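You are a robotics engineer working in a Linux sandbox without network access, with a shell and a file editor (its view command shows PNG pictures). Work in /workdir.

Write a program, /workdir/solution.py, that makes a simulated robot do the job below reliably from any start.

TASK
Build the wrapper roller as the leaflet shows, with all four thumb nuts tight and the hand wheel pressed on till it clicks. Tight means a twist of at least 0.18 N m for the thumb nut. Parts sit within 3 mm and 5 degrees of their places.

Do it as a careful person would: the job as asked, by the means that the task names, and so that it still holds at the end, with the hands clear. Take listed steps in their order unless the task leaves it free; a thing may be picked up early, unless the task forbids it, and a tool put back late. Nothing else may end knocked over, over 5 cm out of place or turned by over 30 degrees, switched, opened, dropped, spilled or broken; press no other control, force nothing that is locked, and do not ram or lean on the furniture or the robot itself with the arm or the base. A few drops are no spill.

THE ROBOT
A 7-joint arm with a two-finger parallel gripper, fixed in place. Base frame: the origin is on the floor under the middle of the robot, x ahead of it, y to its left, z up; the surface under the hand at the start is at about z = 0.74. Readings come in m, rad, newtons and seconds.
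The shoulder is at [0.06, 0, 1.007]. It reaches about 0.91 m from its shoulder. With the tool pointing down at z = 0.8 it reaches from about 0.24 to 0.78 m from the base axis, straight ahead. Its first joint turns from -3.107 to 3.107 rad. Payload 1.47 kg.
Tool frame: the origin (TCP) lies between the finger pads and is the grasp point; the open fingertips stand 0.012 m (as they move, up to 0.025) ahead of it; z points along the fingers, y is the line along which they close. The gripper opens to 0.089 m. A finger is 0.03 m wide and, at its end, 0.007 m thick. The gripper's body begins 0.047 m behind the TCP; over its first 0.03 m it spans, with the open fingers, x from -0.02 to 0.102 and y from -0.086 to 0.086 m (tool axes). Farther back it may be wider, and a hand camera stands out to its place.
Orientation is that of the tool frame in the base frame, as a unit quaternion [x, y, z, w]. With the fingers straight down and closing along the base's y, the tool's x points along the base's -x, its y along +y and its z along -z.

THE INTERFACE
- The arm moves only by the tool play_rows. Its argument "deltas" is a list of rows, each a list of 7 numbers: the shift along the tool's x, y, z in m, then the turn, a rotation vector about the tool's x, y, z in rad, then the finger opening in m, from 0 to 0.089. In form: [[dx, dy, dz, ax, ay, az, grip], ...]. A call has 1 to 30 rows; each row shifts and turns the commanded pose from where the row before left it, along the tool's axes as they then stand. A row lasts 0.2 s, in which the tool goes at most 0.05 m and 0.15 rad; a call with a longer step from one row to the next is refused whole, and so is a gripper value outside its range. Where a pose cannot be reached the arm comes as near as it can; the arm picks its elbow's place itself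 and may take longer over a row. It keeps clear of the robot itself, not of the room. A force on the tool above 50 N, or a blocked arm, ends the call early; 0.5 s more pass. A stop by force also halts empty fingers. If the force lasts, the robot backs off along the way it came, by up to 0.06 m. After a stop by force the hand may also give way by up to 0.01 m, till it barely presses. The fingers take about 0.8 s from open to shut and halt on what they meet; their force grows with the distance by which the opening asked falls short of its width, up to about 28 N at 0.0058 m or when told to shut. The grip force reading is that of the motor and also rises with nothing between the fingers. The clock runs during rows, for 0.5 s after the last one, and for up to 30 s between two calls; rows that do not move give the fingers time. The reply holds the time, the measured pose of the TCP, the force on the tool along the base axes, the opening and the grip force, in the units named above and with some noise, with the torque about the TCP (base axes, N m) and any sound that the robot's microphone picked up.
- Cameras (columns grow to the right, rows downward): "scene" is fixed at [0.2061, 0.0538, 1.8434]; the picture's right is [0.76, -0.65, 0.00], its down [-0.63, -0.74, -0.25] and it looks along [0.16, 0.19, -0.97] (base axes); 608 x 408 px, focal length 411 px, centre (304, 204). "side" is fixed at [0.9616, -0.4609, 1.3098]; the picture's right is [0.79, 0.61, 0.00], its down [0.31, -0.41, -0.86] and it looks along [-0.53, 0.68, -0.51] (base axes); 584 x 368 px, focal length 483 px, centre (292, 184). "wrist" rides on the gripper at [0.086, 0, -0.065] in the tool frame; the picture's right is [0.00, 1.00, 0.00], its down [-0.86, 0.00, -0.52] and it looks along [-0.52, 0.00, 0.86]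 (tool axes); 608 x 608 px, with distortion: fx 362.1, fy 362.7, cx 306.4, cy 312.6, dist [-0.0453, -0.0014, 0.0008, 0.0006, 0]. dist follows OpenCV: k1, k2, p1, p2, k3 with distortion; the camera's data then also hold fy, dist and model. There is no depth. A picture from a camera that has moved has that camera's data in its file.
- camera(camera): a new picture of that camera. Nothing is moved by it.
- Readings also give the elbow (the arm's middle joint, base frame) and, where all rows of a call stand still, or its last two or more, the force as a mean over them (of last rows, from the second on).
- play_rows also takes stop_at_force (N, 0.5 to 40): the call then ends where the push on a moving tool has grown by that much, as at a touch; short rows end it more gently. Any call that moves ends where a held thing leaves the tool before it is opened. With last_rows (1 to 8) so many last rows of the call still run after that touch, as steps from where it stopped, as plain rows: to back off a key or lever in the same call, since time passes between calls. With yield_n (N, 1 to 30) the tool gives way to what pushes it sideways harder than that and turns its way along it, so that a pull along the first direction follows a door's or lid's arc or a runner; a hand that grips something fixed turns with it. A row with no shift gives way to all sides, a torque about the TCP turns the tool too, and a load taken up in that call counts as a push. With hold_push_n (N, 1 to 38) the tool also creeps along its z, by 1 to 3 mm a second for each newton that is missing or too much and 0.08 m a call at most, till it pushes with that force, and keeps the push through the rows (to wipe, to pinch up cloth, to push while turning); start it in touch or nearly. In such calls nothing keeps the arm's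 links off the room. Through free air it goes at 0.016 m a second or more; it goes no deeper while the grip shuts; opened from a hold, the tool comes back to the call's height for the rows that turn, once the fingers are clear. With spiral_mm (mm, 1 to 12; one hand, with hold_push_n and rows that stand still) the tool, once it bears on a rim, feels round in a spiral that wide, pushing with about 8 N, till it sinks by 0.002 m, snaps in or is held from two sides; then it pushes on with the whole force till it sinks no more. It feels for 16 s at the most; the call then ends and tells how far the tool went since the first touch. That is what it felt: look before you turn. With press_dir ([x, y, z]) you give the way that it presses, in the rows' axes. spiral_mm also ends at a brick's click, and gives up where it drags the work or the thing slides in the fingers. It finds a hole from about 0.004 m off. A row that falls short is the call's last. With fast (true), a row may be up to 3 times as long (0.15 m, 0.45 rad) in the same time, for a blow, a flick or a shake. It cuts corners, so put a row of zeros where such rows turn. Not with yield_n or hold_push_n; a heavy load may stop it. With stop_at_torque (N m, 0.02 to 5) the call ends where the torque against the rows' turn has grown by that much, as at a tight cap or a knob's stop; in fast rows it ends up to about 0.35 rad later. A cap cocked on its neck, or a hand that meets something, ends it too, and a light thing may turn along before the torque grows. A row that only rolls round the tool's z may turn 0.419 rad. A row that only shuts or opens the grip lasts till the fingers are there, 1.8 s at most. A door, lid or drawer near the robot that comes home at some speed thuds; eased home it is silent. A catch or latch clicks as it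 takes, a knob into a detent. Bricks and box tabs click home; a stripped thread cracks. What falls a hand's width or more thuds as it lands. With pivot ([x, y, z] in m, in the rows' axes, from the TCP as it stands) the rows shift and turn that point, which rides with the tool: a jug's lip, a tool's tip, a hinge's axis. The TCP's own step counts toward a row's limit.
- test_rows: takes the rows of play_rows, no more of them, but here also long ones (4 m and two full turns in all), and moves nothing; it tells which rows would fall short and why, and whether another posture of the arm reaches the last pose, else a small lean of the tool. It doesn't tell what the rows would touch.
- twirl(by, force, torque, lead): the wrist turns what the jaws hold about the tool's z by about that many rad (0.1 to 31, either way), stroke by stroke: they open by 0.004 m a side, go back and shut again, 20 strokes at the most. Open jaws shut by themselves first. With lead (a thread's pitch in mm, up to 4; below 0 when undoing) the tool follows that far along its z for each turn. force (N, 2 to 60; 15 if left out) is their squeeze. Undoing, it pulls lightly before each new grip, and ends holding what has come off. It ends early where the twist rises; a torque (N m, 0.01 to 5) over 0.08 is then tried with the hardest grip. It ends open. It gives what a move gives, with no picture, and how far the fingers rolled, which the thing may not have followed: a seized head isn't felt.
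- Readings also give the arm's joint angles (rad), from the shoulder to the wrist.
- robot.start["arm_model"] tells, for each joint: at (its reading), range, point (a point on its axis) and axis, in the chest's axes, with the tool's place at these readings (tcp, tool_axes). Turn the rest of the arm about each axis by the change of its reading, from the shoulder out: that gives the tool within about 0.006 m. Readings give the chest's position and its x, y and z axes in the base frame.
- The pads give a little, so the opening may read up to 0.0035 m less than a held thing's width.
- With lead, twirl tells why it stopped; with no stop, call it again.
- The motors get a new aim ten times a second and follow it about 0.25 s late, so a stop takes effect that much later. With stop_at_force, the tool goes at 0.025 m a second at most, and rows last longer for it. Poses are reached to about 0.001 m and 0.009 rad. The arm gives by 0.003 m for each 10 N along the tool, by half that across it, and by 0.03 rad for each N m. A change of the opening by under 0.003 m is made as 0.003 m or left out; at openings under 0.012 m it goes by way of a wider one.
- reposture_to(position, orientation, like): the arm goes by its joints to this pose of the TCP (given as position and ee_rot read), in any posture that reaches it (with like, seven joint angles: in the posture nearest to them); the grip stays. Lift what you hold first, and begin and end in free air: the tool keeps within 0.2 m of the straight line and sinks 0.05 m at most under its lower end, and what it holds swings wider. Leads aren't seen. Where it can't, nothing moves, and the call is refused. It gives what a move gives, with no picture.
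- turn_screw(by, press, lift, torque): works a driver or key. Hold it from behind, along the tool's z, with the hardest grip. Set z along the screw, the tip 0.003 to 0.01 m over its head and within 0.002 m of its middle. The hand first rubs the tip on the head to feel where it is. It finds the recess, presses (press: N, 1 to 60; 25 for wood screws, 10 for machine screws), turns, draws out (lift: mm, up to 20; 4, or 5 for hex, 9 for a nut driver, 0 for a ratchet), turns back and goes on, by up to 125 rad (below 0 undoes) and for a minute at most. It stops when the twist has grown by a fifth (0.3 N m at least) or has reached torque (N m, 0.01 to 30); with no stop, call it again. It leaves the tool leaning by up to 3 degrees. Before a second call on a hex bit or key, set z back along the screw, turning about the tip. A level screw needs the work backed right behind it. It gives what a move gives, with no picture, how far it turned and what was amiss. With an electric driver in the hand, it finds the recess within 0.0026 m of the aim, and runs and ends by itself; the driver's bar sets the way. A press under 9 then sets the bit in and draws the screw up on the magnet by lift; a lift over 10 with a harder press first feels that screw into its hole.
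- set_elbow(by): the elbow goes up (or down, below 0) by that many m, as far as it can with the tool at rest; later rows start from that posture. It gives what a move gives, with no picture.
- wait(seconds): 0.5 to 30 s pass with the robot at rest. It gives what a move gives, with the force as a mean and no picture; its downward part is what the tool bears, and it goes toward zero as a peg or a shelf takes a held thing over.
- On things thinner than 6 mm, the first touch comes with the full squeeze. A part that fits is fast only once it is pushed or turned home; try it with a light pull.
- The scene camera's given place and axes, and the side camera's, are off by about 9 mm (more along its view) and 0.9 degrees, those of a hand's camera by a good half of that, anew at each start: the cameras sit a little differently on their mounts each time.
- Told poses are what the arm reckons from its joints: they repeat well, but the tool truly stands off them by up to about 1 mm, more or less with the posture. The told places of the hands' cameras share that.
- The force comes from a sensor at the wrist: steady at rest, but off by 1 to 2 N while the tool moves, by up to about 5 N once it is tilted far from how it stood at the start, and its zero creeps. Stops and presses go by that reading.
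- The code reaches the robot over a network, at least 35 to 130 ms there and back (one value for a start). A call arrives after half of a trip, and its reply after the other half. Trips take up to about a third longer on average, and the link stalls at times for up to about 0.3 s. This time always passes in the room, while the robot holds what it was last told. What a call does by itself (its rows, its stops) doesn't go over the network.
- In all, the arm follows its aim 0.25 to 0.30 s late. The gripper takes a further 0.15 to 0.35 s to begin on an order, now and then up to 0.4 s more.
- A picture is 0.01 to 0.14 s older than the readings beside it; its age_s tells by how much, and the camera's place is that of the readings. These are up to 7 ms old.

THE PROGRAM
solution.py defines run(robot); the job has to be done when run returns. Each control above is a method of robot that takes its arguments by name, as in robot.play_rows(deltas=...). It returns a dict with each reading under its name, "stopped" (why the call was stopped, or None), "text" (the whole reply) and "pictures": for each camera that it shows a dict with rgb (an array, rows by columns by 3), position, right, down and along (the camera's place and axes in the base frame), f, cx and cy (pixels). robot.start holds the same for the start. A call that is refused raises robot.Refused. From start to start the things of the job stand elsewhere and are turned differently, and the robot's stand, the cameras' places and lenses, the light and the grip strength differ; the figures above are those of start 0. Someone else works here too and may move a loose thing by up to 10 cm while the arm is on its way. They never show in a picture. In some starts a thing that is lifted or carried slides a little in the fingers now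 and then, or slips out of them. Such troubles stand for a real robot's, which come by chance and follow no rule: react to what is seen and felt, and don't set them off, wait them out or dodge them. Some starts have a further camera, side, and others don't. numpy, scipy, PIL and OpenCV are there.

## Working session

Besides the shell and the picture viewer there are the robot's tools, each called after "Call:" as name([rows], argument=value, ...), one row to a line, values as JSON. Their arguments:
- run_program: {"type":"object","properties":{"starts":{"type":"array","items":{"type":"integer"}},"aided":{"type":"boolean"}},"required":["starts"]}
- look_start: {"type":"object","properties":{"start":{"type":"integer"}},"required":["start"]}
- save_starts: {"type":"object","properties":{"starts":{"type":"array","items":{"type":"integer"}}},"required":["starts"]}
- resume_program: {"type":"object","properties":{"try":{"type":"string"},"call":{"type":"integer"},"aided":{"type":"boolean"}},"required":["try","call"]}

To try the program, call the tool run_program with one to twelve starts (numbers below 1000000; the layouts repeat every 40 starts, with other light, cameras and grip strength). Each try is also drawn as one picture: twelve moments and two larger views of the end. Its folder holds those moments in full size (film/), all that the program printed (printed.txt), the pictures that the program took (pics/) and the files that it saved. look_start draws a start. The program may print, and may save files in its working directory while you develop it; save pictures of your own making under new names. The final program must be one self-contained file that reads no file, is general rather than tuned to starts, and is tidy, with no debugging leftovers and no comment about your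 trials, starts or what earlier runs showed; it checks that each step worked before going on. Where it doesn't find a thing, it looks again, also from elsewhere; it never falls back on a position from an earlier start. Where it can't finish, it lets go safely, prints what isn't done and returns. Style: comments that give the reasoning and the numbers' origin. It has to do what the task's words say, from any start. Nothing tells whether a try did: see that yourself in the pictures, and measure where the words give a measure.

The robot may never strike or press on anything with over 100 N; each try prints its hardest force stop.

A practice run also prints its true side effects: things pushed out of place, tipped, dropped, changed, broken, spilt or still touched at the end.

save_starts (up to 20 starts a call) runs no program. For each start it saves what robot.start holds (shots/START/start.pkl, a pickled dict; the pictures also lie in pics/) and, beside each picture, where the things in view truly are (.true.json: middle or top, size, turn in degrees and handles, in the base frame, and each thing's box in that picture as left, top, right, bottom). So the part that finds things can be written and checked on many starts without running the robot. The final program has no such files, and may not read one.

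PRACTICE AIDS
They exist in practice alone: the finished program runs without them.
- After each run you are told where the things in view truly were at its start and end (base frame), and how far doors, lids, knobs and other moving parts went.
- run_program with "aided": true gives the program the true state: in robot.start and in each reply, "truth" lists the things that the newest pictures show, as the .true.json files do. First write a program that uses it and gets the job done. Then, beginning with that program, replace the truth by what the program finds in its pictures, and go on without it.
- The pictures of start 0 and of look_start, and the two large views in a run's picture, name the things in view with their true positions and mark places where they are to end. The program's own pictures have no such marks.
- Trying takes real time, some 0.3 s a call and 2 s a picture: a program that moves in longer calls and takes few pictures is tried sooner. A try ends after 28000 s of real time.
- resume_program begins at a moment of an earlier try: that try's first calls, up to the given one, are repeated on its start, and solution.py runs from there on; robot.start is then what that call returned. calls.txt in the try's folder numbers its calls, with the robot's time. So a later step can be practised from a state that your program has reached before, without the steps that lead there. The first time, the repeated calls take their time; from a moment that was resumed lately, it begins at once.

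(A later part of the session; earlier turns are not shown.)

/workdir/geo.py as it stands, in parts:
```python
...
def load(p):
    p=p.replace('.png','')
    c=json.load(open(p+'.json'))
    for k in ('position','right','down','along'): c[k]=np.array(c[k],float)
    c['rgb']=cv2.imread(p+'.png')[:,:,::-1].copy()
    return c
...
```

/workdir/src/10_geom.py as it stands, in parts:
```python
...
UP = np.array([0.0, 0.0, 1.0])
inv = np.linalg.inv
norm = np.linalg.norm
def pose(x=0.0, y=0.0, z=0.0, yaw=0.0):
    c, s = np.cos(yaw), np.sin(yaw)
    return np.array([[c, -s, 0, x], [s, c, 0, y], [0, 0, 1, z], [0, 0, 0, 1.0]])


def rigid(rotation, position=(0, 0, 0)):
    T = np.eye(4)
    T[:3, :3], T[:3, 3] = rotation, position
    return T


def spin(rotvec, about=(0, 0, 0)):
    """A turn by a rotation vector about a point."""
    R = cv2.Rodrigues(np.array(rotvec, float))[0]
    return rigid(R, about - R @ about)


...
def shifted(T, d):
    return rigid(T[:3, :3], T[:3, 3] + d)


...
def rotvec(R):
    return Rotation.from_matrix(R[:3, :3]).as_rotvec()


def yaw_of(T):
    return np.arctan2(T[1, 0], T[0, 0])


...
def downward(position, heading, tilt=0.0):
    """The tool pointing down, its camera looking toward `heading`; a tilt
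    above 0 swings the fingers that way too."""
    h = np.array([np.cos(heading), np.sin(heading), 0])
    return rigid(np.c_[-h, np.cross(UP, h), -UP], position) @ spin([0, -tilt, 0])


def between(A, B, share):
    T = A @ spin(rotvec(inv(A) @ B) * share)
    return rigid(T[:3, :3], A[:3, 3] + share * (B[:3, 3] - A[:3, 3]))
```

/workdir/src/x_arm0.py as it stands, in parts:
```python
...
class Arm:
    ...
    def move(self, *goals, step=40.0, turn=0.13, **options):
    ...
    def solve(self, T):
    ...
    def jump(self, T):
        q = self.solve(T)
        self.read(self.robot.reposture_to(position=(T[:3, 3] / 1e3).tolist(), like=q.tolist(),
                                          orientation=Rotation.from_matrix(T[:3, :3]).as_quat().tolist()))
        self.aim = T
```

Call:
resume_program(try="011_start0", call=261)

```text
start 0: the program ran to its end; ended at 574 s after 73 calls; force stops 0; side effects: none; picture: runs/015_start0/film.png
truly, at the start (base frame, m): red roller frame middle [0.515, 0.214, 0.809], turned -45.0 degrees; brass bearing middle [0.09, 0.395, 0.749], turned 128.0 degrees; brass bearing middle [0.333, 0.293, 0.749], turned -104.0 degrees; white bearing middle [0.393, 0.192, 0.755], turned -147.0 degrees; white bearing middle [0.153, 0.535, 0.755], turned 20.0 degrees; black bearing middle [0.267, 0.259, 0.754], turned -114.0 degrees; black bearing middle [0.33, 0.209, 0.754], turned -1.0 degrees; drive roller middle [0.349, 0.414, 0.761], turned -59.0 degrees; upper roller middle [0.394, 0.454, 0.761], turned -59.0 degrees; steel yoke middle [0.201, 0.438, 0.75], turned -113.0 degrees; steel yoke middle [0.482, 0.104, 0.75], turned 50.0 degrees; feed table middle [0.761, 0.016, 0.777], turned -168.0 degrees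; teal gear guard middle [0.409, 0.072, 0.79], turned -151.0 degrees; thumb nut middle [0.586, 0.034, 0.749], turned 35.0 degrees; thumb nut middle [0.374, 0.139, 0.749], turned -157.0 degrees; thumb nut middle [0.7, 0.169, 0.749], turned 179.0 degrees
truly, at the end (base frame, m): red roller frame middle [0.513, 0.211, 0.809], turned -45.0 degrees; brass bearing middle [0.574, 0.138, 0.789], turned 134.0 degrees; brass bearing middle [0.454, 0.259, 0.789], turned -46.0 degrees; white bearing middle [0.454, 0.259, 0.813], turned -46.0 degrees; white bearing middle [0.574, 0.138, 0.813], turned -46.0 degrees; black bearing middle [0.454, 0.259, 0.843], turned -46.0 degrees; black bearing middle [0.573, 0.138, 0.843], turned -46.0 degrees; drive roller middle [0.519, 0.194, 0.797], turned -119.0 degrees; upper roller middle [0.511, 0.202, 0.828], turned -26.0 degrees; steel yoke middle [0.572, 0.138, 0.868], turned 135.0 degrees; steel yoke middle [0.454, 0.259, 0.868], turned -45.0 degrees; feed table middle [0.761, 0.016, 0.777], turned -168.0 degrees; teal gear guard middle [0.434, 0.279, 0.804], turned -45.0 degrees; thumb nut middle [0.553, 0.118, 0.875], turned 2.0 degrees; thumb nut middle [0.374, 0.139, 0.749], turned -157.0 degrees; thumb nut middle [0.7, 0.169, 0.749], turned 179.0 degrees
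down         t515 [84.8, -27.8, 157.2] F [0.0, 0.0, 0.0] T [0.01, -0.01, -0.01] o39.3 g0 
shut         t516 [85.0, -27.8, 157.1] F [1.4, 1.8, 0.0] T [-0.04, 0.11, -0.04] o26.0 g28 
1 0 -0.6 0.24 26.0 | 1 1 -1.7 0.23 26.0 | 1 2 -2.8 0.33 26.0 | 1 3 -3.8 0.31 26.4
1 4 -5.1 0.33 26.4 | 1 5 -6.4 0.35 26.4 | 1 6 -7.3 0.33 26.4 | 1 7 -8.4 0.33 26.4
1 8 -9.9 0.42 26.4 | 1 9 -10.9 0.38 26.4 | 1 10 -11.9 0.33 26.4 | 1 11 -13.1 0.41 26.4
1 12 -14.2 0.31 26.4 | 1 13 -15.4 0.37 26.8 | -1 0 -15.4 -0.14 26.8 | -1 1 -14.1 -0.11 26.4 | -1 2 -12.7 -0.11 26.4 | -1 3 -11.9 -0.11 26.4
-1 4 -10.6 -0.18 26.4 | -1 5 -9.5 -0.25 26.0 | -1 6 -8.5 -0.27 26.0 | -1 7 -7.5 -0.32 26.0
-1 8 -6.5 -0.28 26.0 | -1 9 -5.2 -0.25 26.0 | -1 10 -4.2 -0.34 26.4 | -1 11 -2.9 -0.28 26.4
-1 12 -1.8 -0.26 26.4 | -1 13 -0.6 -0.31 26.4 | -1 14 0.6 -0.22 26.4 | -1 15 1.9 -0.26 26.4
-1 16 3.0 -0.22 26.4 | -1 17 4.3 -0.20 26.4 | -1 18 5.2 -0.25 26.4 | -1 19 6.6 -0.21 26.4
-1 20 7.6 -0.22 26.4 | -1 21 8.6 -0.40 26.4 | -1 22 9.3 -0.55 26.4 | -1 23 10.2 -0.67 26.4
-1 24 11.4 -0.74 26.8 | -1 25 11.0 -0.72 26.4 | 1 0 10.8 -0.40 26.4 | 1 1 10.1 -0.14 26.0 | 1 2 9.1 0.05 26.0 | 1 3 8.3 0.20 26.0
1 4 7.0 0.15 26.0 | 1 5 6.1 0.17 26.0 | 1 6 4.7 0.22 26.0 | 1 7 3.9 0.22 26.0
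1 8 2.6 0.22 26.0 | 1 9 1.5 0.20 26.0 | 1 10 0.2 0.22 26.0 | 1 11 -0.8 0.26 26.0
1 12 -2.0 0.27 26.0 | 1 13 -3.0 0.24 26.0 | 1 14 -4.2 0.24 26.4 | 1 15 -5.2 0.27 26.4
1 16 -6.2 0.37 26.4 | 1 17 -7.5 0.27 26.4 | 1 18 -8.5 0.39 26.4 | 1 19 -9.6 0.43 26.4
1 20 -10.9 0.43 26.4 | 1 21 -12.3 0.45 26.4 | 1 22 -13.2 0.35 26.4 | 1 23 -14.3 0.37 26.4
1 24 -15.7 0.28 26.8 | 1 25 -16.7 0.30 26.8 |
```

```bash
cd /workdir && cat > src/x_data.py <<'E'
import json
CAMERA=np.array([86,0,-65.]); ALONG=np.array([-0.5167,0,0.8561])
def run(robot):
    a=Arm(robot); known=[]; log=[]
    def shot(tag,cam='wrist'):
        r=robot.camera(camera=cam)
        for t in r['truth']:
            if not any(k['name']==t['name'] and norm(np.subtract(k['centre'],t['centre']))<.004 for k in known): known.append(t)
        log.append(dict(tag=tag,cam=cam,position=r['position'],ee_rot=r['ee_rot'],opening=r['opening'],truth=r['truth']))
    def go(T):
        q=a.solve(T)
        if q is None: return False
        try:
            if abs(q-a.joints).max()<.8: a.move(T)
            else:
                if a.aim[2,3]<980: 
                    H=shifted(a.aim,UP*(980-a.aim[2,3]))
                    while a.solve(H) is None and H[2,3]>900: H=shifted(H,-UP*10)
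                    a.move(H)
                H=shifted(T,UP*max(0,980-T[2,3]))
                while a.solve(H) is None and H[2,3]>900: H=shifted(H,-UP*10)
                if a.solve(H) is None: return False
                a.jump(H); a.move(T)
        except robot.Refused as e: print(e); return False
        return True
    def eye(target,dist,heading,tilt):
        T=downward([0,0,0],heading,tilt); return shifted(T,target-T[:3,:3]@(CAMERA+ALONG*dist))
    for r,azs in ((400,(-55,-17,21,59,97)),(660,(92,68,44,20,-4,-28,-52))):
        for az in D(azs):
            ok=go(eye(np.array([60+r*np.cos(az),r*np.sin(az),1140]),0,az+np.pi,D(-26)))
            if ok: shot('survey')
            else: print('no survey',r,az)
    shot('scene','scene')
    f=[k for k in known if 'frame' in k['name']][0]; F=pose(*np.array(f['centre'][:2])*1e3,740,D(f['yaw']))@pose(10,-8.5)
    az=np.arctan2(F[1,3],F[0,3]-60)
    for h,tilt,d in ((30,0,260),(80,-20,230),(130,10,250),(180,-25,220),(230,10,250),(280,-20,230),(330,10,260)):
        for t in (tilt,tilt-10,tilt+10,tilt-20,tilt+20):
            if go(eye(F[:3,3]+60*UP,d,az+D(h),D(t))): shot('frame'); break
        else: print('no frame view',h)
    for k in list(known):
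        if not any(n in k['name'] for n in ('bearing','yoke','nut','guard','feed','hand wheel','drive roller','upper roller')): continue
        c=np.array(k['centre'])*1e3; az=np.arctan2(c[1],c[0]-60)
        for t in (0,-10,-20,-30):
            T=eye(c,200,az+np.pi+D(np.random.uniform(-40,40)),D(t)); T=shifted(T,UP*max(0,900-T[2,3]))
            if go(T): shot(k['name']); break
    json.dump(dict(known=known,log=log),open('data.json','w')); print(len(known),[k['name'] for k in known])
D=np.radians
E
cat src/10_geom.py src/x_arm0.py src/x_data.py > solution.py
```

```text
(no output)
```

Call:
run_program(starts=[0,1], aided=true)

```text
start 0: the program crashed; ended at 5 s after 4 calls; force stops 0; side effects: none; picture: runs/016_start0/film.png
truly, at the start (base frame, m): red roller frame middle [0.515, 0.214, 0.809], turned -45.0 degrees; brass bearing middle [0.09, 0.395, 0.749], turned 128.0 degrees; brass bearing middle [0.333, 0.293, 0.749], turned -104.0 degrees; white bearing middle [0.393, 0.192, 0.755], turned -147.0 degrees; white bearing middle [0.153, 0.535, 0.755], turned 20.0 degrees; black bearing middle [0.267, 0.259, 0.754], turned -114.0 degrees; black bearing middle [0.33, 0.209, 0.754], turned -1.0 degrees; drive roller middle [0.349, 0.414, 0.761], turned -59.0 degrees; upper roller middle [0.394, 0.454, 0.761], turned -59.0 degrees; steel yoke middle [0.201, 0.438, 0.75], turned -113.0 degrees; steel yoke middle [0.482, 0.104, 0.75], turned 50.0 degrees; feed table middle [0.761, 0.016, 0.777], turned -168.0 degrees; teal gear guard middle [0.409, 0.072, 0.79], turned -151.0 degrees; thumb nut middle [0.586, 0.034, 0.749], turned 35.0 degrees; thumb nut middle [0.374, 0.139, 0.749], turned -157.0 degrees; thumb nut middle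 [0.7, 0.169, 0.749], turned 179.0 degrees
truly, at the end (base frame, m): red roller frame middle [0.515, 0.214, 0.809], turned -45.0 degrees; brass bearing middle [0.09, 0.395, 0.749], turned 128.0 degrees; brass bearing middle [0.333, 0.293, 0.749], turned -104.0 degrees; white bearing middle [0.393, 0.192, 0.755], turned -147.0 degrees; white bearing middle [0.153, 0.535, 0.755], turned 20.0 degrees; black bearing middle [0.267, 0.259, 0.754], turned -114.0 degrees; black bearing middle [0.33, 0.209, 0.754], turned -1.0 degrees; drive roller middle [0.349, 0.414, 0.761], turned -59.0 degrees; upper roller middle [0.394, 0.454, 0.761], turned -59.0 degrees; steel yoke middle [0.201, 0.438, 0.75], turned -113.0 degrees; steel yoke middle [0.482, 0.104, 0.75], turned 50.0 degrees; feed table middle [0.761, 0.016, 0.777], turned -168.0 degrees; teal gear guard middle [0.409, 0.072, 0.79], turned -151.0 degrees; thumb nut middle [0.586, 0.034, 0.749], turned 35.0 degrees; thumb nut middle [0.374, 0.139, 0.749], turned -157.0 degrees; thumb nut middle [0.7, 0.169, 0.749], turned 179.0 degrees
it found no way there; nothing moved
no survey 400 -0.9599310885968813
Traceback (most recent call last):
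  File "solution.py", line 177, in run
    if ok: shot('survey')
           ~~~~^^^^^^^^^^
  File "solution.py", line 155, in shot
    log.append(dict(tag=tag,cam=cam,position=r['position'],ee_rot=r['ee_rot'],opening=r['opening'],truth=r['truth']))
                                             ~^^^^^^^^^^^^
KeyError: 'position'

start 1: the program crashed; ended at 5 s after 4 calls; force stops 0; side effects: none; picture: runs/016_start1/film.png
truly, at the start (base frame, m): red roller frame middle [0.514, -0.244, 0.809], turned -91.0 degrees; brass bearing middle [0.406, -0.185, 0.749], turned 20.0 degrees; brass bearing middle [0.295, -0.245, 0.749], turned -37.0 degrees; white bearing middle [0.433, -0.042, 0.755], turned -75.0 degrees; white bearing middle [0.454, 0.148, 0.755], turned 150.0 degrees; black bearing middle [0.364, -0.245, 0.754], turned 165.0 degrees; black bearing middle [0.376, 0.025, 0.754], turned 108.0 degrees; drive roller middle [0.553, 0.054, 0.761], turned -94.0 degrees; upper roller middle [0.614, 0.061, 0.761], turned -94.0 degrees; steel yoke middle [0.313, -0.183, 0.75], turned 110.0 degrees; steel yoke middle [0.447, 0.043, 0.75], turned 140.0 degrees; feed table middle [0.557, -0.46, 0.777], turned 79.0 degrees; teal gear guard middle [0.466, -0.515, 0.79], turned -79.0 degrees; thumb nut middle [0.622, -0.314, 0.749], turned -27.0 degrees; thumb nut middle [0.368, -0.117, 0.749], turned 51.0 degrees; thumb nut middle [0.411, -0.414, 0.749], turned -89.0 degrees
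truly, at the end (base frame, m): red roller frame middle [0.514, -0.244, 0.809], turned -91.0 degrees; brass bearing middle [0.406, -0.185, 0.749], turned 20.0 degrees; brass bearing middle [0.295, -0.245, 0.749], turned -37.0 degrees; white bearing middle [0.433, -0.042, 0.755], turned -75.0 degrees; white bearing middle [0.454, 0.148, 0.755], turned 150.0 degrees; black bearing middle [0.364, -0.245, 0.754], turned 165.0 degrees; black bearing middle [0.376, 0.025, 0.754], turned 108.0 degrees; drive roller middle [0.553, 0.054, 0.761], turned -94.0 degrees; upper roller middle [0.614, 0.061, 0.761], turned -94.0 degrees; steel yoke middle [0.313, -0.183, 0.75], turned 110.0 degrees; steel yoke middle [0.447, 0.043, 0.75], turned 140.0 degrees; feed table middle [0.557, -0.46, 0.777], turned 79.0 degrees; teal gear guard middle [0.466, -0.515, 0.79], turned -79.0 degrees; thumb nut middle [0.622, -0.314, 0.749], turned -27.0 degrees; thumb nut middle [0.368, -0.117, 0.749], turned 51.0 degrees; thumb nut middle [0.411, -0.414, 0.749], turned -89.0 degrees
it found no way there; nothing moved
no survey 400 -0.9599310885968813
Traceback (most recent call last):
  File "solution.py", line 177, in run
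    if ok: shot('survey')
           ~~~~^^^^^^^^^^
  File "solution.py", line 155, in shot
    log.append(dict(tag=tag,cam=cam,position=r['position'],ee_rot=r['ee_rot'],opening=r['opening'],truth=r['truth']))
                                             ~^^^^^^^^^^^^
KeyError: 'position'
```

```bash
cd /workdir && cat > src/40_arm.py <<'E'


# --------------------------------------------------------------------------
# The arm
# --------------------------------------------------------------------------

# Link sizes, as they follow from the joints' places in the arm's model.
SHOULDER = np.array([60.0, 0.0, 1007.0])
UPPER_ARM, FOREARM = 297.7, 351.2
FOREARM_CRANK = 0.223               # the forearm's own axis against its chord
WRIST_BACK, WRIST_ASIDE = 247.0, 76.0   # the sixth joint, seen from the TCP
ROLL_LIMIT = 2.9                    # the last joint ends at 3.05 rad


def polar(T):
    """A tool pose as azimuth, radius, height, lean (2) and roll. Straight
    lines in these swing round the robot and never cross the wrist's stop."""
    d = T[:3, 3] - SHOULDER
    azimuth = np.arctan2(d[1], d[0])
    local = pose(yaw=-azimuth) @ T
    axis = np.cross(-UP, local[:3, 2])
    lean = axis / max(norm(axis), 1e-9) * np.arccos(np.clip(-local[2, 2], -1, 1))
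    return np.array([azimuth, norm(d[:2]), T[2, 3], *lean[:2], yaw_of(spin(-lean) @ local)])


def from_polar(p):
    azimuth, radius, z, lean_x, lean_y, roll = p
    turned = spin([lean_x, lean_y, 0]) @ downward([0, 0, 0], roll + np.pi)
    return pose(*SHOULDER[:2], 0, azimuth) @ shifted(turned, [radius, 0, z])


def spare_reach(T):
    """How many mm the elbow could still stretch; negative where the pose is
    out of reach, folds the wrist too far or lies beyond the wrist's roll."""
    z = T[:3, 2]
    d = T[:3, 3] - WRIST_BACK * z - SHOULDER
    across = d - (d @ z) * z
    wrist = d - WRIST_ASIDE * across / norm(across)
    span = norm(wrist)
    bend = np.arccos(min(1.0, (span ** 2 + FOREARM ** 2 - UPPER_ARM ** 2) / (2 * span * FOREARM)))
    pitch = np.arcsin(wrist[2] / span) - bend - FOREARM_CRANK
    forearm = np.r_[np.cos(pitch) * wrist[:2] / norm(wrist[:2]), np.sin(pitch)]
    roll = np.arctan2(forearm @ T[:3, 1], forearm @ T[:3, 0])
    plain_roll = polar(T)[5]
    if max(abs(roll), abs(plain_roll)) > ROLL_LIMIT or abs(roll - plain_roll) > 1.2:
        return -1e3
    if forearm @ z > 0.97 or norm(wrist[:2]) < 175:
        return -1e3
    return UPPER_ARM + FOREARM - span


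def within_reach(T):
    """The pose, leant outward about the TCP as far as its reach needs."""
    p = polar(T)
    for _ in range(25):
        if not -500 < spare_reach(from_polar(p)) < 8:
            break
        p[4] -= 0.02
    return from_polar(p)


class Arm:
    """Moves the tool by rows. Rows add up on the commanded pose, so that is
    kept here (`aim`) beside the measured one (`pose`)."""

    def __init__(self, robot):
        self.robot = robot
        self.heard = ''
        self.read(robot.start)
        self.aim, self.grip = self.pose, WIDEST

    def read(self, reply):
        self.reply = reply
        self.pose = rigid(Rotation.from_quat(reply['ee_rot']).as_matrix(), 1e3 * np.array(reply['position']))
        self.opening = 1e3 * reply['opening']
        self.force = np.array(reply['wrist_force'])
        self.heard += str(reply.get('heard') or '')

    def play(self, rows, **options):
        """True if the rows ran to their end."""
        self.read(self.robot.play_rows(deltas=np.array(rows, float).tolist(), **options))
        ended = not self.reply['stopped']
        if not ended or 'hold_push_n' in options or norm(self.pose[:3, 3] - self.aim[:3, 3]) > 8:
            self.aim = self.pose
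        return ended

    def move(self, *goals, step=40.0, **options):
        """Straight lines through the goals; rows stay under 50 mm and 0.15 rad."""
        rows, aims, last = [], [], self.aim
        for goal in goals:
            n = int(max(norm(goal[:3, 3] - last[:3, 3]) / step, norm(rotvec(inv(last) @ goal)) / 0.14)) + 1
            for T in [between(last, goal, (i + 1) / n) for i in range(n)]:
                d = inv(last) @ T
                rows.append([*d[:3, 3] / 1e3, *rotvec(d), self.grip / 1e3])
                aims.append(T)
                last = T
        for i in range(0, len(rows), 30):
            self.aim = aims[i:i + 30][-1]
            if not self.play(rows[i:i + 30], **options):
                return False
        return True

    def travel(self, goal, height):
        """Up to the given height, round the robot and down to the goal."""
        start, end = polar(self.aim), polar(goal)
        corners = [start, start.copy(), end.copy(), end]
        for corner in corners[1:3]:
            corner[2] = max(corner[2], height)
        path = []
        for a, b in zip(corners, corners[1:]):
            d = abs(b - a)
            n = int(np.ceil(max(norm([d[0] * max(a[1], b[1]), d[1], d[2]]) / 38,
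                                (abs((b - a)[[0, 5]].sum()) + norm(d[3:5])) / 0.13)))
            path += [within_reach(from_polar(a + (b - a) * (i + 1) / n)) for i in range(n)]
        return self.move(*path[:-1], goal)

    def fingers(self, opening):
        self.grip = min(opening, WIDEST)
        self.play([[0, 0, 0, 0, 0, 0, self.grip / 1e3]])
E
cat > /tmp/k.py <<'E'
exec(open('src/10_geom.py').read()); exec(open('src/x_arm0.py').read()); A0=Arm; WIDEST=89; exec(open('src/40_arm.py').read())
import pickle
class R: start=pickle.load(open('shots/0/start.pkl','rb'))
a=A0(R); rng=np.random.default_rng(0); out=[]
for i in range(1500):
    p=np.array([rng.uniform(-1,1.7),rng.uniform(230,860),rng.uniform(760,1050),*(rng.normal(size=2)*.35*(i%3>0)),rng.uniform(-3.14,3.14)])
    T=from_polar(p); assert abs(polar(T)-p).max()<1e-5 or norm(p[3:5])>3,(p,polar(T))
    q=a.solve(T); s=spare_reach(T); out.append((s,q is not None))
    if s>3 and q is None: print('claims',np.round(p,2),round(s,1))
    if q is not None and s>0 and abs(q[6])>2.96: print('roll',np.round(p,2),np.round(q,2))
o=np.array(out); print((o[:,0]>3).sum(),((o[:,0]<0)&(o[:,1]>0)).sum(),((o[:,0]<0)&(o[:,0]>-500)&(o[:,1]>0)).sum())
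E
python3 /tmp/k.py | tail -40
```

```text
866 190 0
```

```bash
cd /workdir && cat >> /tmp/k.py <<'E'
for r in (180,220,260,300,350):
    for z in (765,850,950):
        T=from_polar([.3,r,z,0,0,1.]); print(r,z,np.round(a.solve(T),2) if a.solve(T) is not None else None,round(spare_reach(T)))
for lx,ly in ((.3,0),(.6,0),(.8,0),(0,.5),(0,.8),(0,-.8),(0,-1.2)):
    for r in (350,500,650):
        T=from_polar([.3,r,780,lx,ly,1.]); print(lx,ly,r,np.round(a.solve(T),2) if a.solve(T) is not None else None,round(spare_reach(T)))
E
sed -i 's/range(1500)/range(10)/' /tmp/k.py; python3 /tmp/k.py
```

```text
6 2 0
180 765 None -1000
180 850 None -1000
180 950 [ 0.3  -1.15 -0.    2.88  0.    1.41 -1.  ] -1000
220 765 [ 0.3  -0.37 -0.    3.13  0.    0.39 -1.  ] -1000
220 850 [ 0.3  -0.79 -0.    3.04  0.    0.9  -1.  ] -1000
220 950 [ 0.3  -0.94 -0.    2.81  0.    1.28 -1.  ] -1000
260 765 [ 0.3  -0.21  0.    2.99  0.    0.36 -1.  ] 465
260 850 [ 0.3  -0.57 -0.    2.92  0.    0.79 -1.  ] 444
260 950 [ 0.3  -0.75 -0.    2.72  0.    1.18 -1.  ] 384
300 765 [ 0.3  -0.08  0.    2.86  0.    0.37 -1.  ] 425
300 850 [ 0.3  -0.39  0.    2.8   0.    0.74 -1.  ] 407
300 950 [ 0.3  -0.58 -0.    2.62  0.    1.11 -1.  ] 355
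350 765 [ 0.3   0.06 -0.    2.69 -0.    0.4  -1.  ] 375
350 850 [ 0.3  -0.21  0.    2.63 -0.    0.72 -1.  ] 360
350 950 [ 0.3  -0.39 -0.    2.47 -0.    1.06 -1.  ] 315
0.3 0 350 [ 0.19  0.04  0.    2.63  0.56  0.58 -1.6 ] 367
0.3 0 500 [ 0.21  0.42 -0.    2.08  0.46  0.72 -1.45] 219
0.3 0 650 [ 0.21  0.86  0.    1.34  0.36  1.01 -1.29] 71
0.6 0 350 [ 0.02  0.15  0.    2.53  0.81  0.84 -1.95] 346
0.6 0 500 [ 0.09  0.5   0.    1.99  0.75  0.95 -1.76] 205
0.6 0 650 [ 0.12  0.94  0.    1.24  0.65  1.17 -1.51] 59
0.8 0 350 [-0.09  0.26  0.    2.45  0.88  1.03 -2.09] -1000
0.8 0 500 [ 0.01  0.58 -0.    1.92  0.87  1.12 -1.88] 190
0.8 0 650 [ 0.05  1.03  0.    1.14  0.8   1.32 -1.6 ] 48
0 0.5 350 [ 0.3   0.32  0.    2.21 -0.    1.11 -1.  ] 246
0 0.5 500 [ 0.3   0.74 -0.    1.51 -0.    1.39 -1.  ] 97
0 0.5 650 None -53
0 0.8 350 [ 0.3   0.56 -0.    1.91 -0.    1.47 -1.  ] 175
0 0.8 500 [ 0.3   1.09 -0.    0.96 -0.    1.89 -1.  ] 25
0 0.8 650 None -125
0 -0.8 350 [ 0.3   0.48 -0.    3.06 -0.   -1.2  -1.  ] -1000
0 -0.8 500 [ 0.3   0.5  -0.    2.62 -0.   -0.78 -1.  ] -1000
0 -0.8 650 [ 0.3   0.71 -0.    2.08 -0.   -0.46 -1.  ] -1000
0 -1.2 350 None -1000
0 -1.2 500 [ 0.3   0.9  -0.    2.52 -0.   -1.48 -1.  ] -1000
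0 -1.2 650 [ 0.3   0.97  0.    2.04 -0.   -1.07 -1.  ] -1000
```

```bash
cd /workdir && python3 - <<'E'
s=open('src/x_data.py').read()
a=s.index("    def go(T):"); b=s.index("    def eye(")
s=s[:a]+"""    def go(T):
        if spare_reach(T)<8: return False
        if not a.travel(T,min(960,T[2,3]+40)): print('stopped',a.reply['stopped'])
        e=inv(T)@a.pose
        if norm(e[:3,3])>2.5 or norm(rotvec(e))>.015 or abs(a.reply['joint angles'][2])>.3: print('off',np.round(e[:3,3],1),np.round(rotvec(e),3),a.reply['joint angles'])
        return True
"""+s[b:]
s=s.replace("position=r['position'],ee_rot=r['ee_rot'],opening=r['opening']","position=a.reply['position'],ee_rot=a.reply['ee_rot'],opening=a.reply['opening']")
s=s.replace("print(len(known),[k['name'] for k in known])","print(len(known),list(r0))").replace("    shot('scene','scene')","    shot('scene','scene'); r0=robot.camera(camera='wrist') if 0 else []")
open('src/x_data.py','w').write("WIDEST=89\n"+s)
E
cat src/10_geom.py src/40_arm.py src/x_data.py > solution.py
```

```text
(no output)
```

Call:
run_program(starts=[0,1], aided=true)

```text
start 0: the program ran to its end; ended at 96 s after 59 calls; force stops 0; side effects: none; picture: runs/017_start0/film.png
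truly, at the start (base frame, m): red roller frame middle [0.515, 0.214, 0.809], turned -45.0 degrees; brass bearing middle [0.09, 0.395, 0.749], turned 128.0 degrees; brass bearing middle [0.333, 0.293, 0.749], turned -104.0 degrees; white bearing middle [0.393, 0.192, 0.755], turned -147.0 degrees; white bearing middle [0.153, 0.535, 0.755], turned 20.0 degrees; black bearing middle [0.267, 0.259, 0.754], turned -114.0 degrees; black bearing middle [0.33, 0.209, 0.754], turned -1.0 degrees; drive roller middle [0.349, 0.414, 0.761], turned -59.0 degrees; upper roller middle [0.394, 0.454, 0.761], turned -59.0 degrees; steel yoke middle [0.201, 0.438, 0.75], turned -113.0 degrees; steel yoke middle [0.482, 0.104, 0.75], turned 50.0 degrees; feed table middle [0.761, 0.016, 0.777], turned -168.0 degrees; teal gear guard middle [0.409, 0.072, 0.79], turned -151.0 degrees; thumb nut middle [0.586, 0.034, 0.749], turned 35.0 degrees; thumb nut middle [0.374, 0.139, 0.749], turned -157.0 degrees; thumb nut middle [0.7, 0.169, 0.749], turned 179.0 degrees
truly, at the end (base frame, m): red roller frame middle [0.515, 0.214, 0.809], turned -45.0 degrees; brass bearing middle [0.09, 0.395, 0.749], turned 128.0 degrees; brass bearing middle [0.333, 0.293, 0.749], turned -104.0 degrees; white bearing middle [0.393, 0.192, 0.755], turned -147.0 degrees; white bearing middle [0.153, 0.535, 0.755], turned 20.0 degrees; black bearing middle [0.267, 0.259, 0.754], turned -114.0 degrees; black bearing middle [0.33, 0.209, 0.754], turned -1.0 degrees; drive roller middle [0.349, 0.414, 0.761], turned -59.0 degrees; upper roller middle [0.394, 0.454, 0.761], turned -59.0 degrees; steel yoke middle [0.201, 0.438, 0.75], turned -113.0 degrees; steel yoke middle [0.482, 0.104, 0.75],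 turned 50.0 degrees; feed table middle [0.761, 0.016, 0.777], turned -168.0 degrees; teal gear guard middle [0.409, 0.072, 0.79], turned -151.0 degrees; thumb nut middle [0.586, 0.034, 0.749], turned 35.0 degrees; thumb nut middle [0.374, 0.139, 0.749], turned -157.0 degrees; thumb nut middle [0.7, 0.169, 0.749], turned 179.0 degrees
no survey 400 -0.9599310885968813
no survey 400 -0.29670597283903605
no survey 400 0.3665191429188092
no survey 400 1.0297442586766545
no survey 400 1.6929693744344996
off [-0.1  0.2 -0.1] [-0.004 -0.    -0.004] [1.255, 0.133, 0.37, 1.838, -0.082, 0.728, 0.051]
off [ 1.1  1.3 -0.6] [-0.001  0.005  0.002] [0.368, 0.138, -0.466, 1.836, 0.099, 0.724, -0.066]
off [ 1.3 -0.6 -0.5] [ 0.001  0.001 -0.001] [0.106, 0.155, -0.632, 1.831, 0.145, 0.735, -0.096]
off [ 1.4  0.9 -0.3] [0.004 0.002 0.001] [-0.099, 0.19, -0.869, 1.827, 0.234, 0.744, -0.155]
off [ 2.3  0.8 -1. ] [0.    0.001 0.001] [0.827, 0.216, -0.267, 1.881, -0.297, 1.18, 2.025]
off [-2.3  0.2 -1.4] [ 0.001  0.003 -0.003] [0.571, 0.368, -0.017, 1.62, -0.112, 1.285, -0.7]
off [-0.9 -1.9 -2.2] [-0. -0. -0.] [0.202, 0.211, 0.045, 1.874, 0.342, 1.197, -2.063]
off [-3.  -0.  -1.7] [ 0.001  0.003 -0.003] [0.583, -0.18, 0.881, 2.365, 0.176, 0.899, 0.169]
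off [-1.7  1.3 -1.4] [ 0.003 -0.001 -0.006] [0.293, -0.105, 0.513, 2.342, 0.072, 0.894, 0.002]
off [ 0.2  2.2 -1.7] [ 0.004 -0.002  0.001] [0.105, -0.162, 0.384, 2.403, 0.082, 0.89, 0.415]
off [-1.6  1.1 -2.5] [-0.002 -0.001  0.001] [0.723, 0.457, 0.773, 1.77, -0.361, 1.063, 0.777]
off [-2.4  1.7 -0.9] [ 0.001 -0.002  0.   ] [0.309, -0.389, 0.564, 2.569, 0.257, 0.923, -0.15]
off [-1.2  2.1 -1.2] [ 0.004 -0.001  0.003] [0.166, -0.326, 0.468, 2.536, 0.188, 0.908, -0.047]
off [-2.2  0.8 -1.3] [ 0.003  0.002 -0.003] [0.368, 0.284, 0.641, 1.943, -0.199, 0.977, 0.086]
off [-2.5 -0.2 -1.4] [0.    0.    0.003] [0.393, 0.506, 0.677, 1.674, -0.349, 1.087, -0.223]
off [-2.1 -0.1 -1.9] [-0.002 -0.001 -0.003] [0.464, 0.138, 0.819, 2.122, -0.127, 0.932, 0.119]
off [ 0.6  2.4 -1.2] [ 0.002 -0.002 -0.004] [-0.058, 0.016, 0.279, 2.224, -0.002, 0.904, 0.414]
off [ 0.9  2.1 -1.6] [ 0.003  0.001 -0.   ] [-0.068, 0.761, 0.178, 1.185, -0.23, 1.056, 0.578]
off [-1.4  1.8 -1.4] [-0.001 -0.002 -0.004] [-0.113, -0.253, 0.323, 2.491, 0.099, 0.895, -0.463]
off [-0.6  1.9 -1.3] [0.002 0.002 0.   ] [-0.04, -0.316, 0.426, 2.536, 0.166, 0.901, 0.175]
off [-1.7  1.  -1.4] [-0.004  0.003 -0.002] [0.051, 0.841, 0.4, 1.049, -0.305, 1.302, -0.504]
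16 []

start 1: the program ran to its end; ended at 99 s after 59 calls; force stops 0; side effects: none; picture: runs/017_start1/film.png
truly, at the start (base frame, m): red roller frame middle [0.514, -0.244, 0.809], turned -91.0 degrees; brass bearing middle [0.406, -0.185, 0.749], turned 20.0 degrees; brass bearing middle [0.295, -0.245, 0.749], turned -37.0 degrees; white bearing middle [0.433, -0.042, 0.755], turned -75.0 degrees; white bearing middle [0.454, 0.148, 0.755], turned 150.0 degrees; black bearing middle [0.364, -0.245, 0.754], turned 165.0 degrees; black bearing middle [0.376, 0.025, 0.754], turned 108.0 degrees; drive roller middle [0.553, 0.054, 0.761], turned -94.0 degrees; upper roller middle [0.614, 0.061, 0.761], turned -94.0 degrees; steel yoke middle [0.313, -0.183, 0.75], turned 110.0 degrees; steel yoke middle [0.447, 0.043, 0.75], turned 140.0 degrees; feed table middle [0.557, -0.46, 0.777], turned 79.0 degrees; teal gear guard middle [0.466, -0.515, 0.79], turned -79.0 degrees; thumb nut middle [0.622, -0.314, 0.749], turned -27.0 degrees; thumb nut middle [0.368, -0.117, 0.749], turned 51.0 degrees; thumb nut middle [0.411, -0.414, 0.749], turned -89.0 degrees
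truly, at the end (base frame, m): red roller frame middle [0.514, -0.244, 0.809], turned -91.0 degrees; brass bearing middle [0.406, -0.185, 0.749], turned 20.0 degrees; brass bearing middle [0.295, -0.245, 0.749], turned -37.0 degrees; white bearing middle [0.433, -0.042, 0.755], turned -75.0 degrees; white bearing middle [0.454, 0.148, 0.755], turned 150.0 degrees; black bearing middle [0.364, -0.245, 0.754], turned 165.0 degrees; black bearing middle [0.376, 0.025, 0.754], turned 108.0 degrees; drive roller middle [0.553, 0.054, 0.761], turned -94.0 degrees; upper roller middle [0.614, 0.061, 0.761], turned -94.0 degrees; steel yoke middle [0.313, -0.183, 0.75], turned 110.0 degrees; steel yoke middle [0.447, 0.043, 0.75], turned 140.0 degrees; feed table middle [0.557, -0.46, 0.777], turned 79.0 degrees; teal gear guard middle [0.466, -0.515, 0.79], turned -79.0 degrees; thumb nut middle [0.622, -0.314, 0.749], turned -27.0 degrees; thumb nut middle [0.368, -0.117, 0.749], turned 51.0 degrees; thumb nut middle [0.411, -0.414, 0.749], turned -89.0 degrees
o survey 400 0.3665191429188092
no survey 400 1.0297442586766545
no survey 400 1.6929693744344996
off [-0.3  1.   0. ] [-0.001  0.002  0.001] [2.162, 0.147, -0.592, 1.838, 0.129, 0.728, -0.086]
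off [-0.7  0.5  0.9] [ 0.002 -0.002  0.   ] [1.904, 0.171, -0.766, 1.833, 0.188, 0.738, -0.126]
off [-0.  -0.1 -0. ] [-0.002 -0.    -0.005] [1.646, 0.206, -0.944, 1.831, 0.257, 0.745, -0.175]
off [ 1.  -0.2  0.3] [-0.002  0.003 -0.002] [1.37, 0.265, -1.117, 1.824, 0.363, 0.763, -0.239]
off [ 0.9  1.1 -0.4] [ 0.002 -0.004  0.   ] [1.016, 0.323, -1.218, 1.81, 0.459, 0.798, -0.3]
off [ 2.2 -0.4  0.9] [ 0.005 -0.004 -0.003] [0.634, 0.377, -1.281, 1.799, 0.541, 0.822, -0.347]
off [ 2.8 -0.4  0.7] [ 0.004 -0.005 -0.002] [0.239, 0.422, -1.332, 1.789, 0.606, 0.85, -0.387]
off [-1.5 -2.  -0.4] [ 0.002 -0.002  0.002] [0.777, 0.894, -1.745, 1.976, 0.887, 1.445, 1.92]
off [ 1.1 -2.6 -0.7] [-0.001  0.001 -0.006] [0.747, 0.97, -1.529, 1.773, 0.641, 1.34, 1.356]
off [ 2.1 -1.  -1. ] [ 0.001  0.001 -0.001] [0.115, 0.719, -1.115, 1.485, 0.714, 1.508, 0.333]
off [1.4 0.7 0.3] [ 0.001 -0.001 -0.002] [1.414, 0.316, -1.915, 2.44, 0.663, 0.445, -0.489]
off [ 0.2  1.9 -1. ] [-0.004  0.001 -0.002] [0.321, 0.616, -0.942, 1.522, 0.358, 1.354, -1.005]
off [-1.4  1.6 -1.6] [-0.001  0.002 -0.   ] [-0.024, 0.356, -0.763, 1.784, 0.585, 1.306, -2.217]
off [-2.6 -0.6 -0.8] [-0.002 -0.002 -0.001] [0.227, -0.166, -0.602, 2.285, -0.265, 0.869, -2.318]
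off [ 2.6  1.4 -0.5] [-0.002  0.001 -0.003] [-0.101, -0.119, -0.403, 2.365, -0.061, 0.888, 0.407]
off [ 2.6  0.2 -0.9] [ 0.001 -0.003 -0.002] [-0.246, -0.34, -0.567, 2.532, -0.227, 0.913, 0.559]
off [ 1.8  1.4 -1.1] [-0.004 -0.001 -0.002] [0.108, -0.173, -0.237, 2.424, -0.056, 0.89, 0.449]
off [ 2.6  1.3 -0.7] [-0.002  0.001 -0.004] [-0.115, -0.133, -0.567, 2.365, -0.093, 0.89, 0.258]
off [ 2.2  1.9 -0.8] [-0.002  0.001 -0.007] [-0.211, -0.426, -0.426, 2.621, -0.218, 0.923, 0.456]
off [-1.8  1.6 -0.8] [-0.004 -0.001 -0.003] [0.314, -0.131, -0.187, 2.384, -0.037, 0.887, -0.403]
off [ 3.2 -1.1 -1.1] [ 0.006  0.001 -0.005] [-0.548, 0.998, -0.51, 0.794, 0.431, 1.424, 0.251]
off [ 3.2 -1.8 -1.6] [ 0.002 -0.001 -0.006] [-0.613, 0.89, -0.564, 1.014, 0.442, 1.346, 0.026]
off [ 1.   1.9 -0.6] [ 0.002  0.002 -0.007] [-0.305, 0.756, -0.311, 1.175, 0.225, 1.244, -0.717]
off [ 1.2  3.1 -0.2] [-0.001 -0.004 -0.008] [-0.014, -0.34, -0.347, 2.566, -0.145, 0.906, 0.035]
off [ 3.9 -1.  -0.5] [ 0.005 -0.003 -0.004] [-0.389, 0.429, -0.574, 1.745, 0.269, 1.047, 0.169]
16 []
```

```bash
cd /workdir && python3 - <<'E'
s=open('src/40_arm.py').read()
a=s.index("    def travel("); b=s.index("    def fingers(")
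s=s[:a]+'''    def travel(self, goal, height):
        """Up to the given height, round the robot and down to the goal."""
        start, end = polar(self.aim), polar(goal)
        over_start, over_end = start.copy(), end.copy()
        over_start[2], over_end[2] = max(start[2], height), max(end[2], height)
        swing = arc(start, over_start) + arc(over_start, over_end)
        # Rows let the elbow wander sideways, which eats into the wrist's roll.
        for part in np.array_split(swing, len(swing) // 18 + 1):
            if len(part) and not self.move(*part):
                return False
            if abs(self.reply['joint angles'][2]) > 0.2:
                self.read(self.robot.set_elbow(by=0.2))
                print('elbow', self.reply['time'], self.reply['joint angles'], self.reply['stopped'], np.round((inv(self.aim) @ self.pose)[:3, 3], 1))
        # A few mrad of error in `aim` grow to mm over a swing; take most of that back.
        self.aim = between(self.aim, self.pose, 0.7)
        return self.move(*arc(over_end, end)[:-1], goal)

'''+s[b:]
s=s.replace('''class Arm:''','''def arc(a, b):
    """Row-sized steps from one polar pose to another, all within reach."""
    d = b - a
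    length = norm([d[0] * max(a[1], b[1]), d[1], d[2]])
    n = int(np.ceil(max(length / 38, (abs(d[0] + d[5]) + norm(d[3:5])) / 0.13)))
    return [within_reach(from_polar(a + d * (i + 1) / n)) for i in range(n)]


class Arm:''')
open('src/40_arm.py','w').write(s)
s=open('src/x_data.py').read()
s=s.replace("((400,(-55","((420,(-55").replace("az+np.pi,D(-26))","az+np.pi,D(-26 if r>500 else -22))")
open('src/x_data.py','w').write(s)
E
cat src/10_geom.py src/40_arm.py src/x_data.py > solution.py
```

```text
(no output)
```

Call:
run_program(starts=[1], aided=true)

```text
start 1: the program ran to its end; ended at 157 s after 129 calls; force stops 0; side effects: none; picture: runs/018_start1/film.png
truly, at the start (base frame, m): red roller frame middle [0.514, -0.244, 0.809], turned -91.0 degrees; brass bearing middle [0.406, -0.185, 0.749], turned 20.0 degrees; brass bearing middle [0.295, -0.245, 0.749], turned -37.0 degrees; white bearing middle [0.433, -0.042, 0.755], turned -75.0 degrees; white bearing middle [0.454, 0.148, 0.755], turned 150.0 degrees; black bearing middle [0.364, -0.245, 0.754], turned 165.0 degrees; black bearing middle [0.376, 0.025, 0.754], turned 108.0 degrees; drive roller middle [0.553, 0.054, 0.761], turned -94.0 degrees; upper roller middle [0.614, 0.061, 0.761], turned -94.0 degrees; steel yoke middle [0.313, -0.183, 0.75], turned 110.0 degrees; steel yoke middle [0.447, 0.043, 0.75], turned 140.0 degrees; feed table middle [0.557, -0.46, 0.777], turned 79.0 degrees; teal gear guard middle [0.466, -0.515, 0.79], turned -79.0 degrees; thumb nut middle [0.622, -0.314, 0.749], turned -27.0 degrees; thumb nut middle [0.368, -0.117, 0.749], turned 51.0 degrees; thumb nut middle [0.411, -0.414, 0.749], turned -89.0 degrees
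truly, at the end (base frame, m): red roller frame middle [0.514, -0.244, 0.809], turned -91.0 degrees; brass bearing middle [0.406, -0.185, 0.749], turned 20.0 degrees; brass bearing middle [0.295, -0.245, 0.749], turned -37.0 degrees; white bearing middle [0.433, -0.042, 0.755], turned -75.0 degrees; white bearing middle [0.454, 0.148, 0.755], turned 150.0 degrees; black bearing middle [0.364, -0.245, 0.754], turned 165.0 degrees; black bearing middle [0.376, 0.025, 0.754], turned 108.0 degrees; drive roller middle [0.553, 0.054, 0.761], turned -94.0 degrees; upper roller middle [0.614, 0.061, 0.761], turned -94.0 degrees; steel yoke middle [0.313, -0.183, 0.75], turned 110.0 degrees; steel yoke middle [0.447, 0.043, 0.75], turned 140.0 degrees; feed table middle [0.557, -0.46, 0.777], turned 79.0 degrees; teal gear guard middle [0.466, -0.515, 0.79], turned -79.0 degrees; thumb nut middle [0.622, -0.314, 0.749], turned -27.0 degrees; thumb nut middle [0.368, -0.117, 0.749], turned 51.0 degrees; thumb nut middle [0.411, -0.414, 0.749], turned -89.0 degrees
2.534, 0.323, 0.956, -0.267]
elbow 25.6 [1.306, -0.74, 0.307, 2.534, 0.305, 0.956, -0.251] None [-0.6  0.4  0.2]
off [-0.  -0.6  0.3] [-0.     0.001 -0.002] [1.304, -0.74, 0.311, 2.534, 0.307, 0.955, -0.25]
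elbow 30.2 [1.126, 0.143, 0.51, 1.833, -0.106, 0.731, 0.068] None [ 0.5 -0.9 -0.4]
off [ 0.5 -0.9 -0.4] [ 0.001 -0.    -0.003] [1.126, 0.143, 0.51, 1.833, -0.106, 0.731, 0.068]
elbow 34.8 [0.874, 0.133, 0.328, 1.836, -0.061, 0.73, 0.037] None [-0.2 -0.3  0.1]
off [-0.4  0.7  0.3] [-0.002 -0.002  0.007] [0.876, 0.133, 0.326, 1.836, -0.066, 0.73, 0.047]
elbow 45.0 [0.152, 0.124, -0.236, 1.841, 0.051, 0.724, -0.035] None [-0.3  1.  -0.5]
elbow 48.8 [0.023, 0.143, -0.543, 1.836, 0.117, 0.733, -0.079] None [ 0.1  0.6 -0.9]
off [ 0.1  0.6 -0.9] [ 0.001 -0.001  0.001] [0.023, 0.143, -0.543, 1.836, 0.117, 0.733, -0.079]
elbow 52.5 [-0.234, 0.164, -0.719, 1.831, 0.173, 0.74, -0.119] None [ 0.1  0.4 -0.4]
off [ 0.1  0.3 -0.4] [-0.003 -0.002  0.004] [-0.23, 0.164, -0.721, 1.831, 0.166, 0.74, -0.106]
elbow 57.2 [-0.014, 0.063, -0.731, 1.957, 0.051, 0.916, 1.309] None [0.3 0.1 0. ]
elbow 60.7 [0.089, 0.021, -0.661, 2.044, 0.01, 1.08, 2.562] None [-0.8 -0.4  0.5]
off [ 0.2  0.2 -0.2] [0.004 0.    0.004] [0.089, 0.019, -0.66, 2.053, 0.01, 1.073, 2.564]
elbow 65.2 [0.182, 0.286, -0.602, 1.772, -0.182, 1.239, 1.923] None [ 0.2 -0.4 -0. ]
off [ 0.5  0.2 -0.1] [-0.001 -0.003  0.003] [0.178, 0.307, -0.599, 1.82, -0.176, 1.173, 1.936]
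elbow 70.0 [-0.314, 0.443, -0.44, 1.494, 0.291, 1.388, 0.586] None [-0.6 -0.  -0.8]
off [ 0.4 -0.2  0.5] [ 0.004 -0.001 -0.001] [-0.319, 0.461, -0.433, 1.532, 0.309, 1.337, 0.571]
elbow 75.2 [-0.178, -0.202, -0.342, 2.436, -0.133, 0.457, 0.099] None [-0.1  0.3  0.6]
off [ 0.2 -0.3 -0.8] [-0.001 -0.004 -0.007] [-0.171, -0.131, -0.353, 2.478, -0.115, 0.354, 0.08]
elbow 80.2 [-0.164, 0.426, -0.271, 1.496, -0.01, 1.36, -0.775] None [-0.3 -0.6  0. ]
elbow 104.9 [-0.038, -0.079, 0.393, 2.203, 0.035, 1.014, -0.063] None [-0.5 -0.2  0.2]
off [-0.3 -0.1 -0.9] [-0.002 -0.    -0.001] [-0.035, -0.024, 0.396, 2.267, 0.01, 0.897, -0.044]
elbow 114.6 [-0.208, -0.45, 0.246, 2.541, 0.12, 1.044, 0.283] None [ 0.6 -0.   0.2]
elbow 119.3 [-0.15, 0.169, 0.291, 1.923, -0.052, 1.058, -0.417] None [-0.3 -0.5  0.2]
elbow 123.0 [-0.073, 0.379, 0.216, 1.635, -0.086, 1.136, 0.091] None [-0.1 -0.4 -0.1]
elbow 132.7 [-0.119, -0.18, 0.209, 2.313, 0.044, 1.009, 0.234] None [0.5 0.3 0.9]
elbow 155.7 [-0.644, 0.332, -0.276, 1.709, 0.105, 1.117, 0.319] None [0.3 0.5 1.5]
16 []
```

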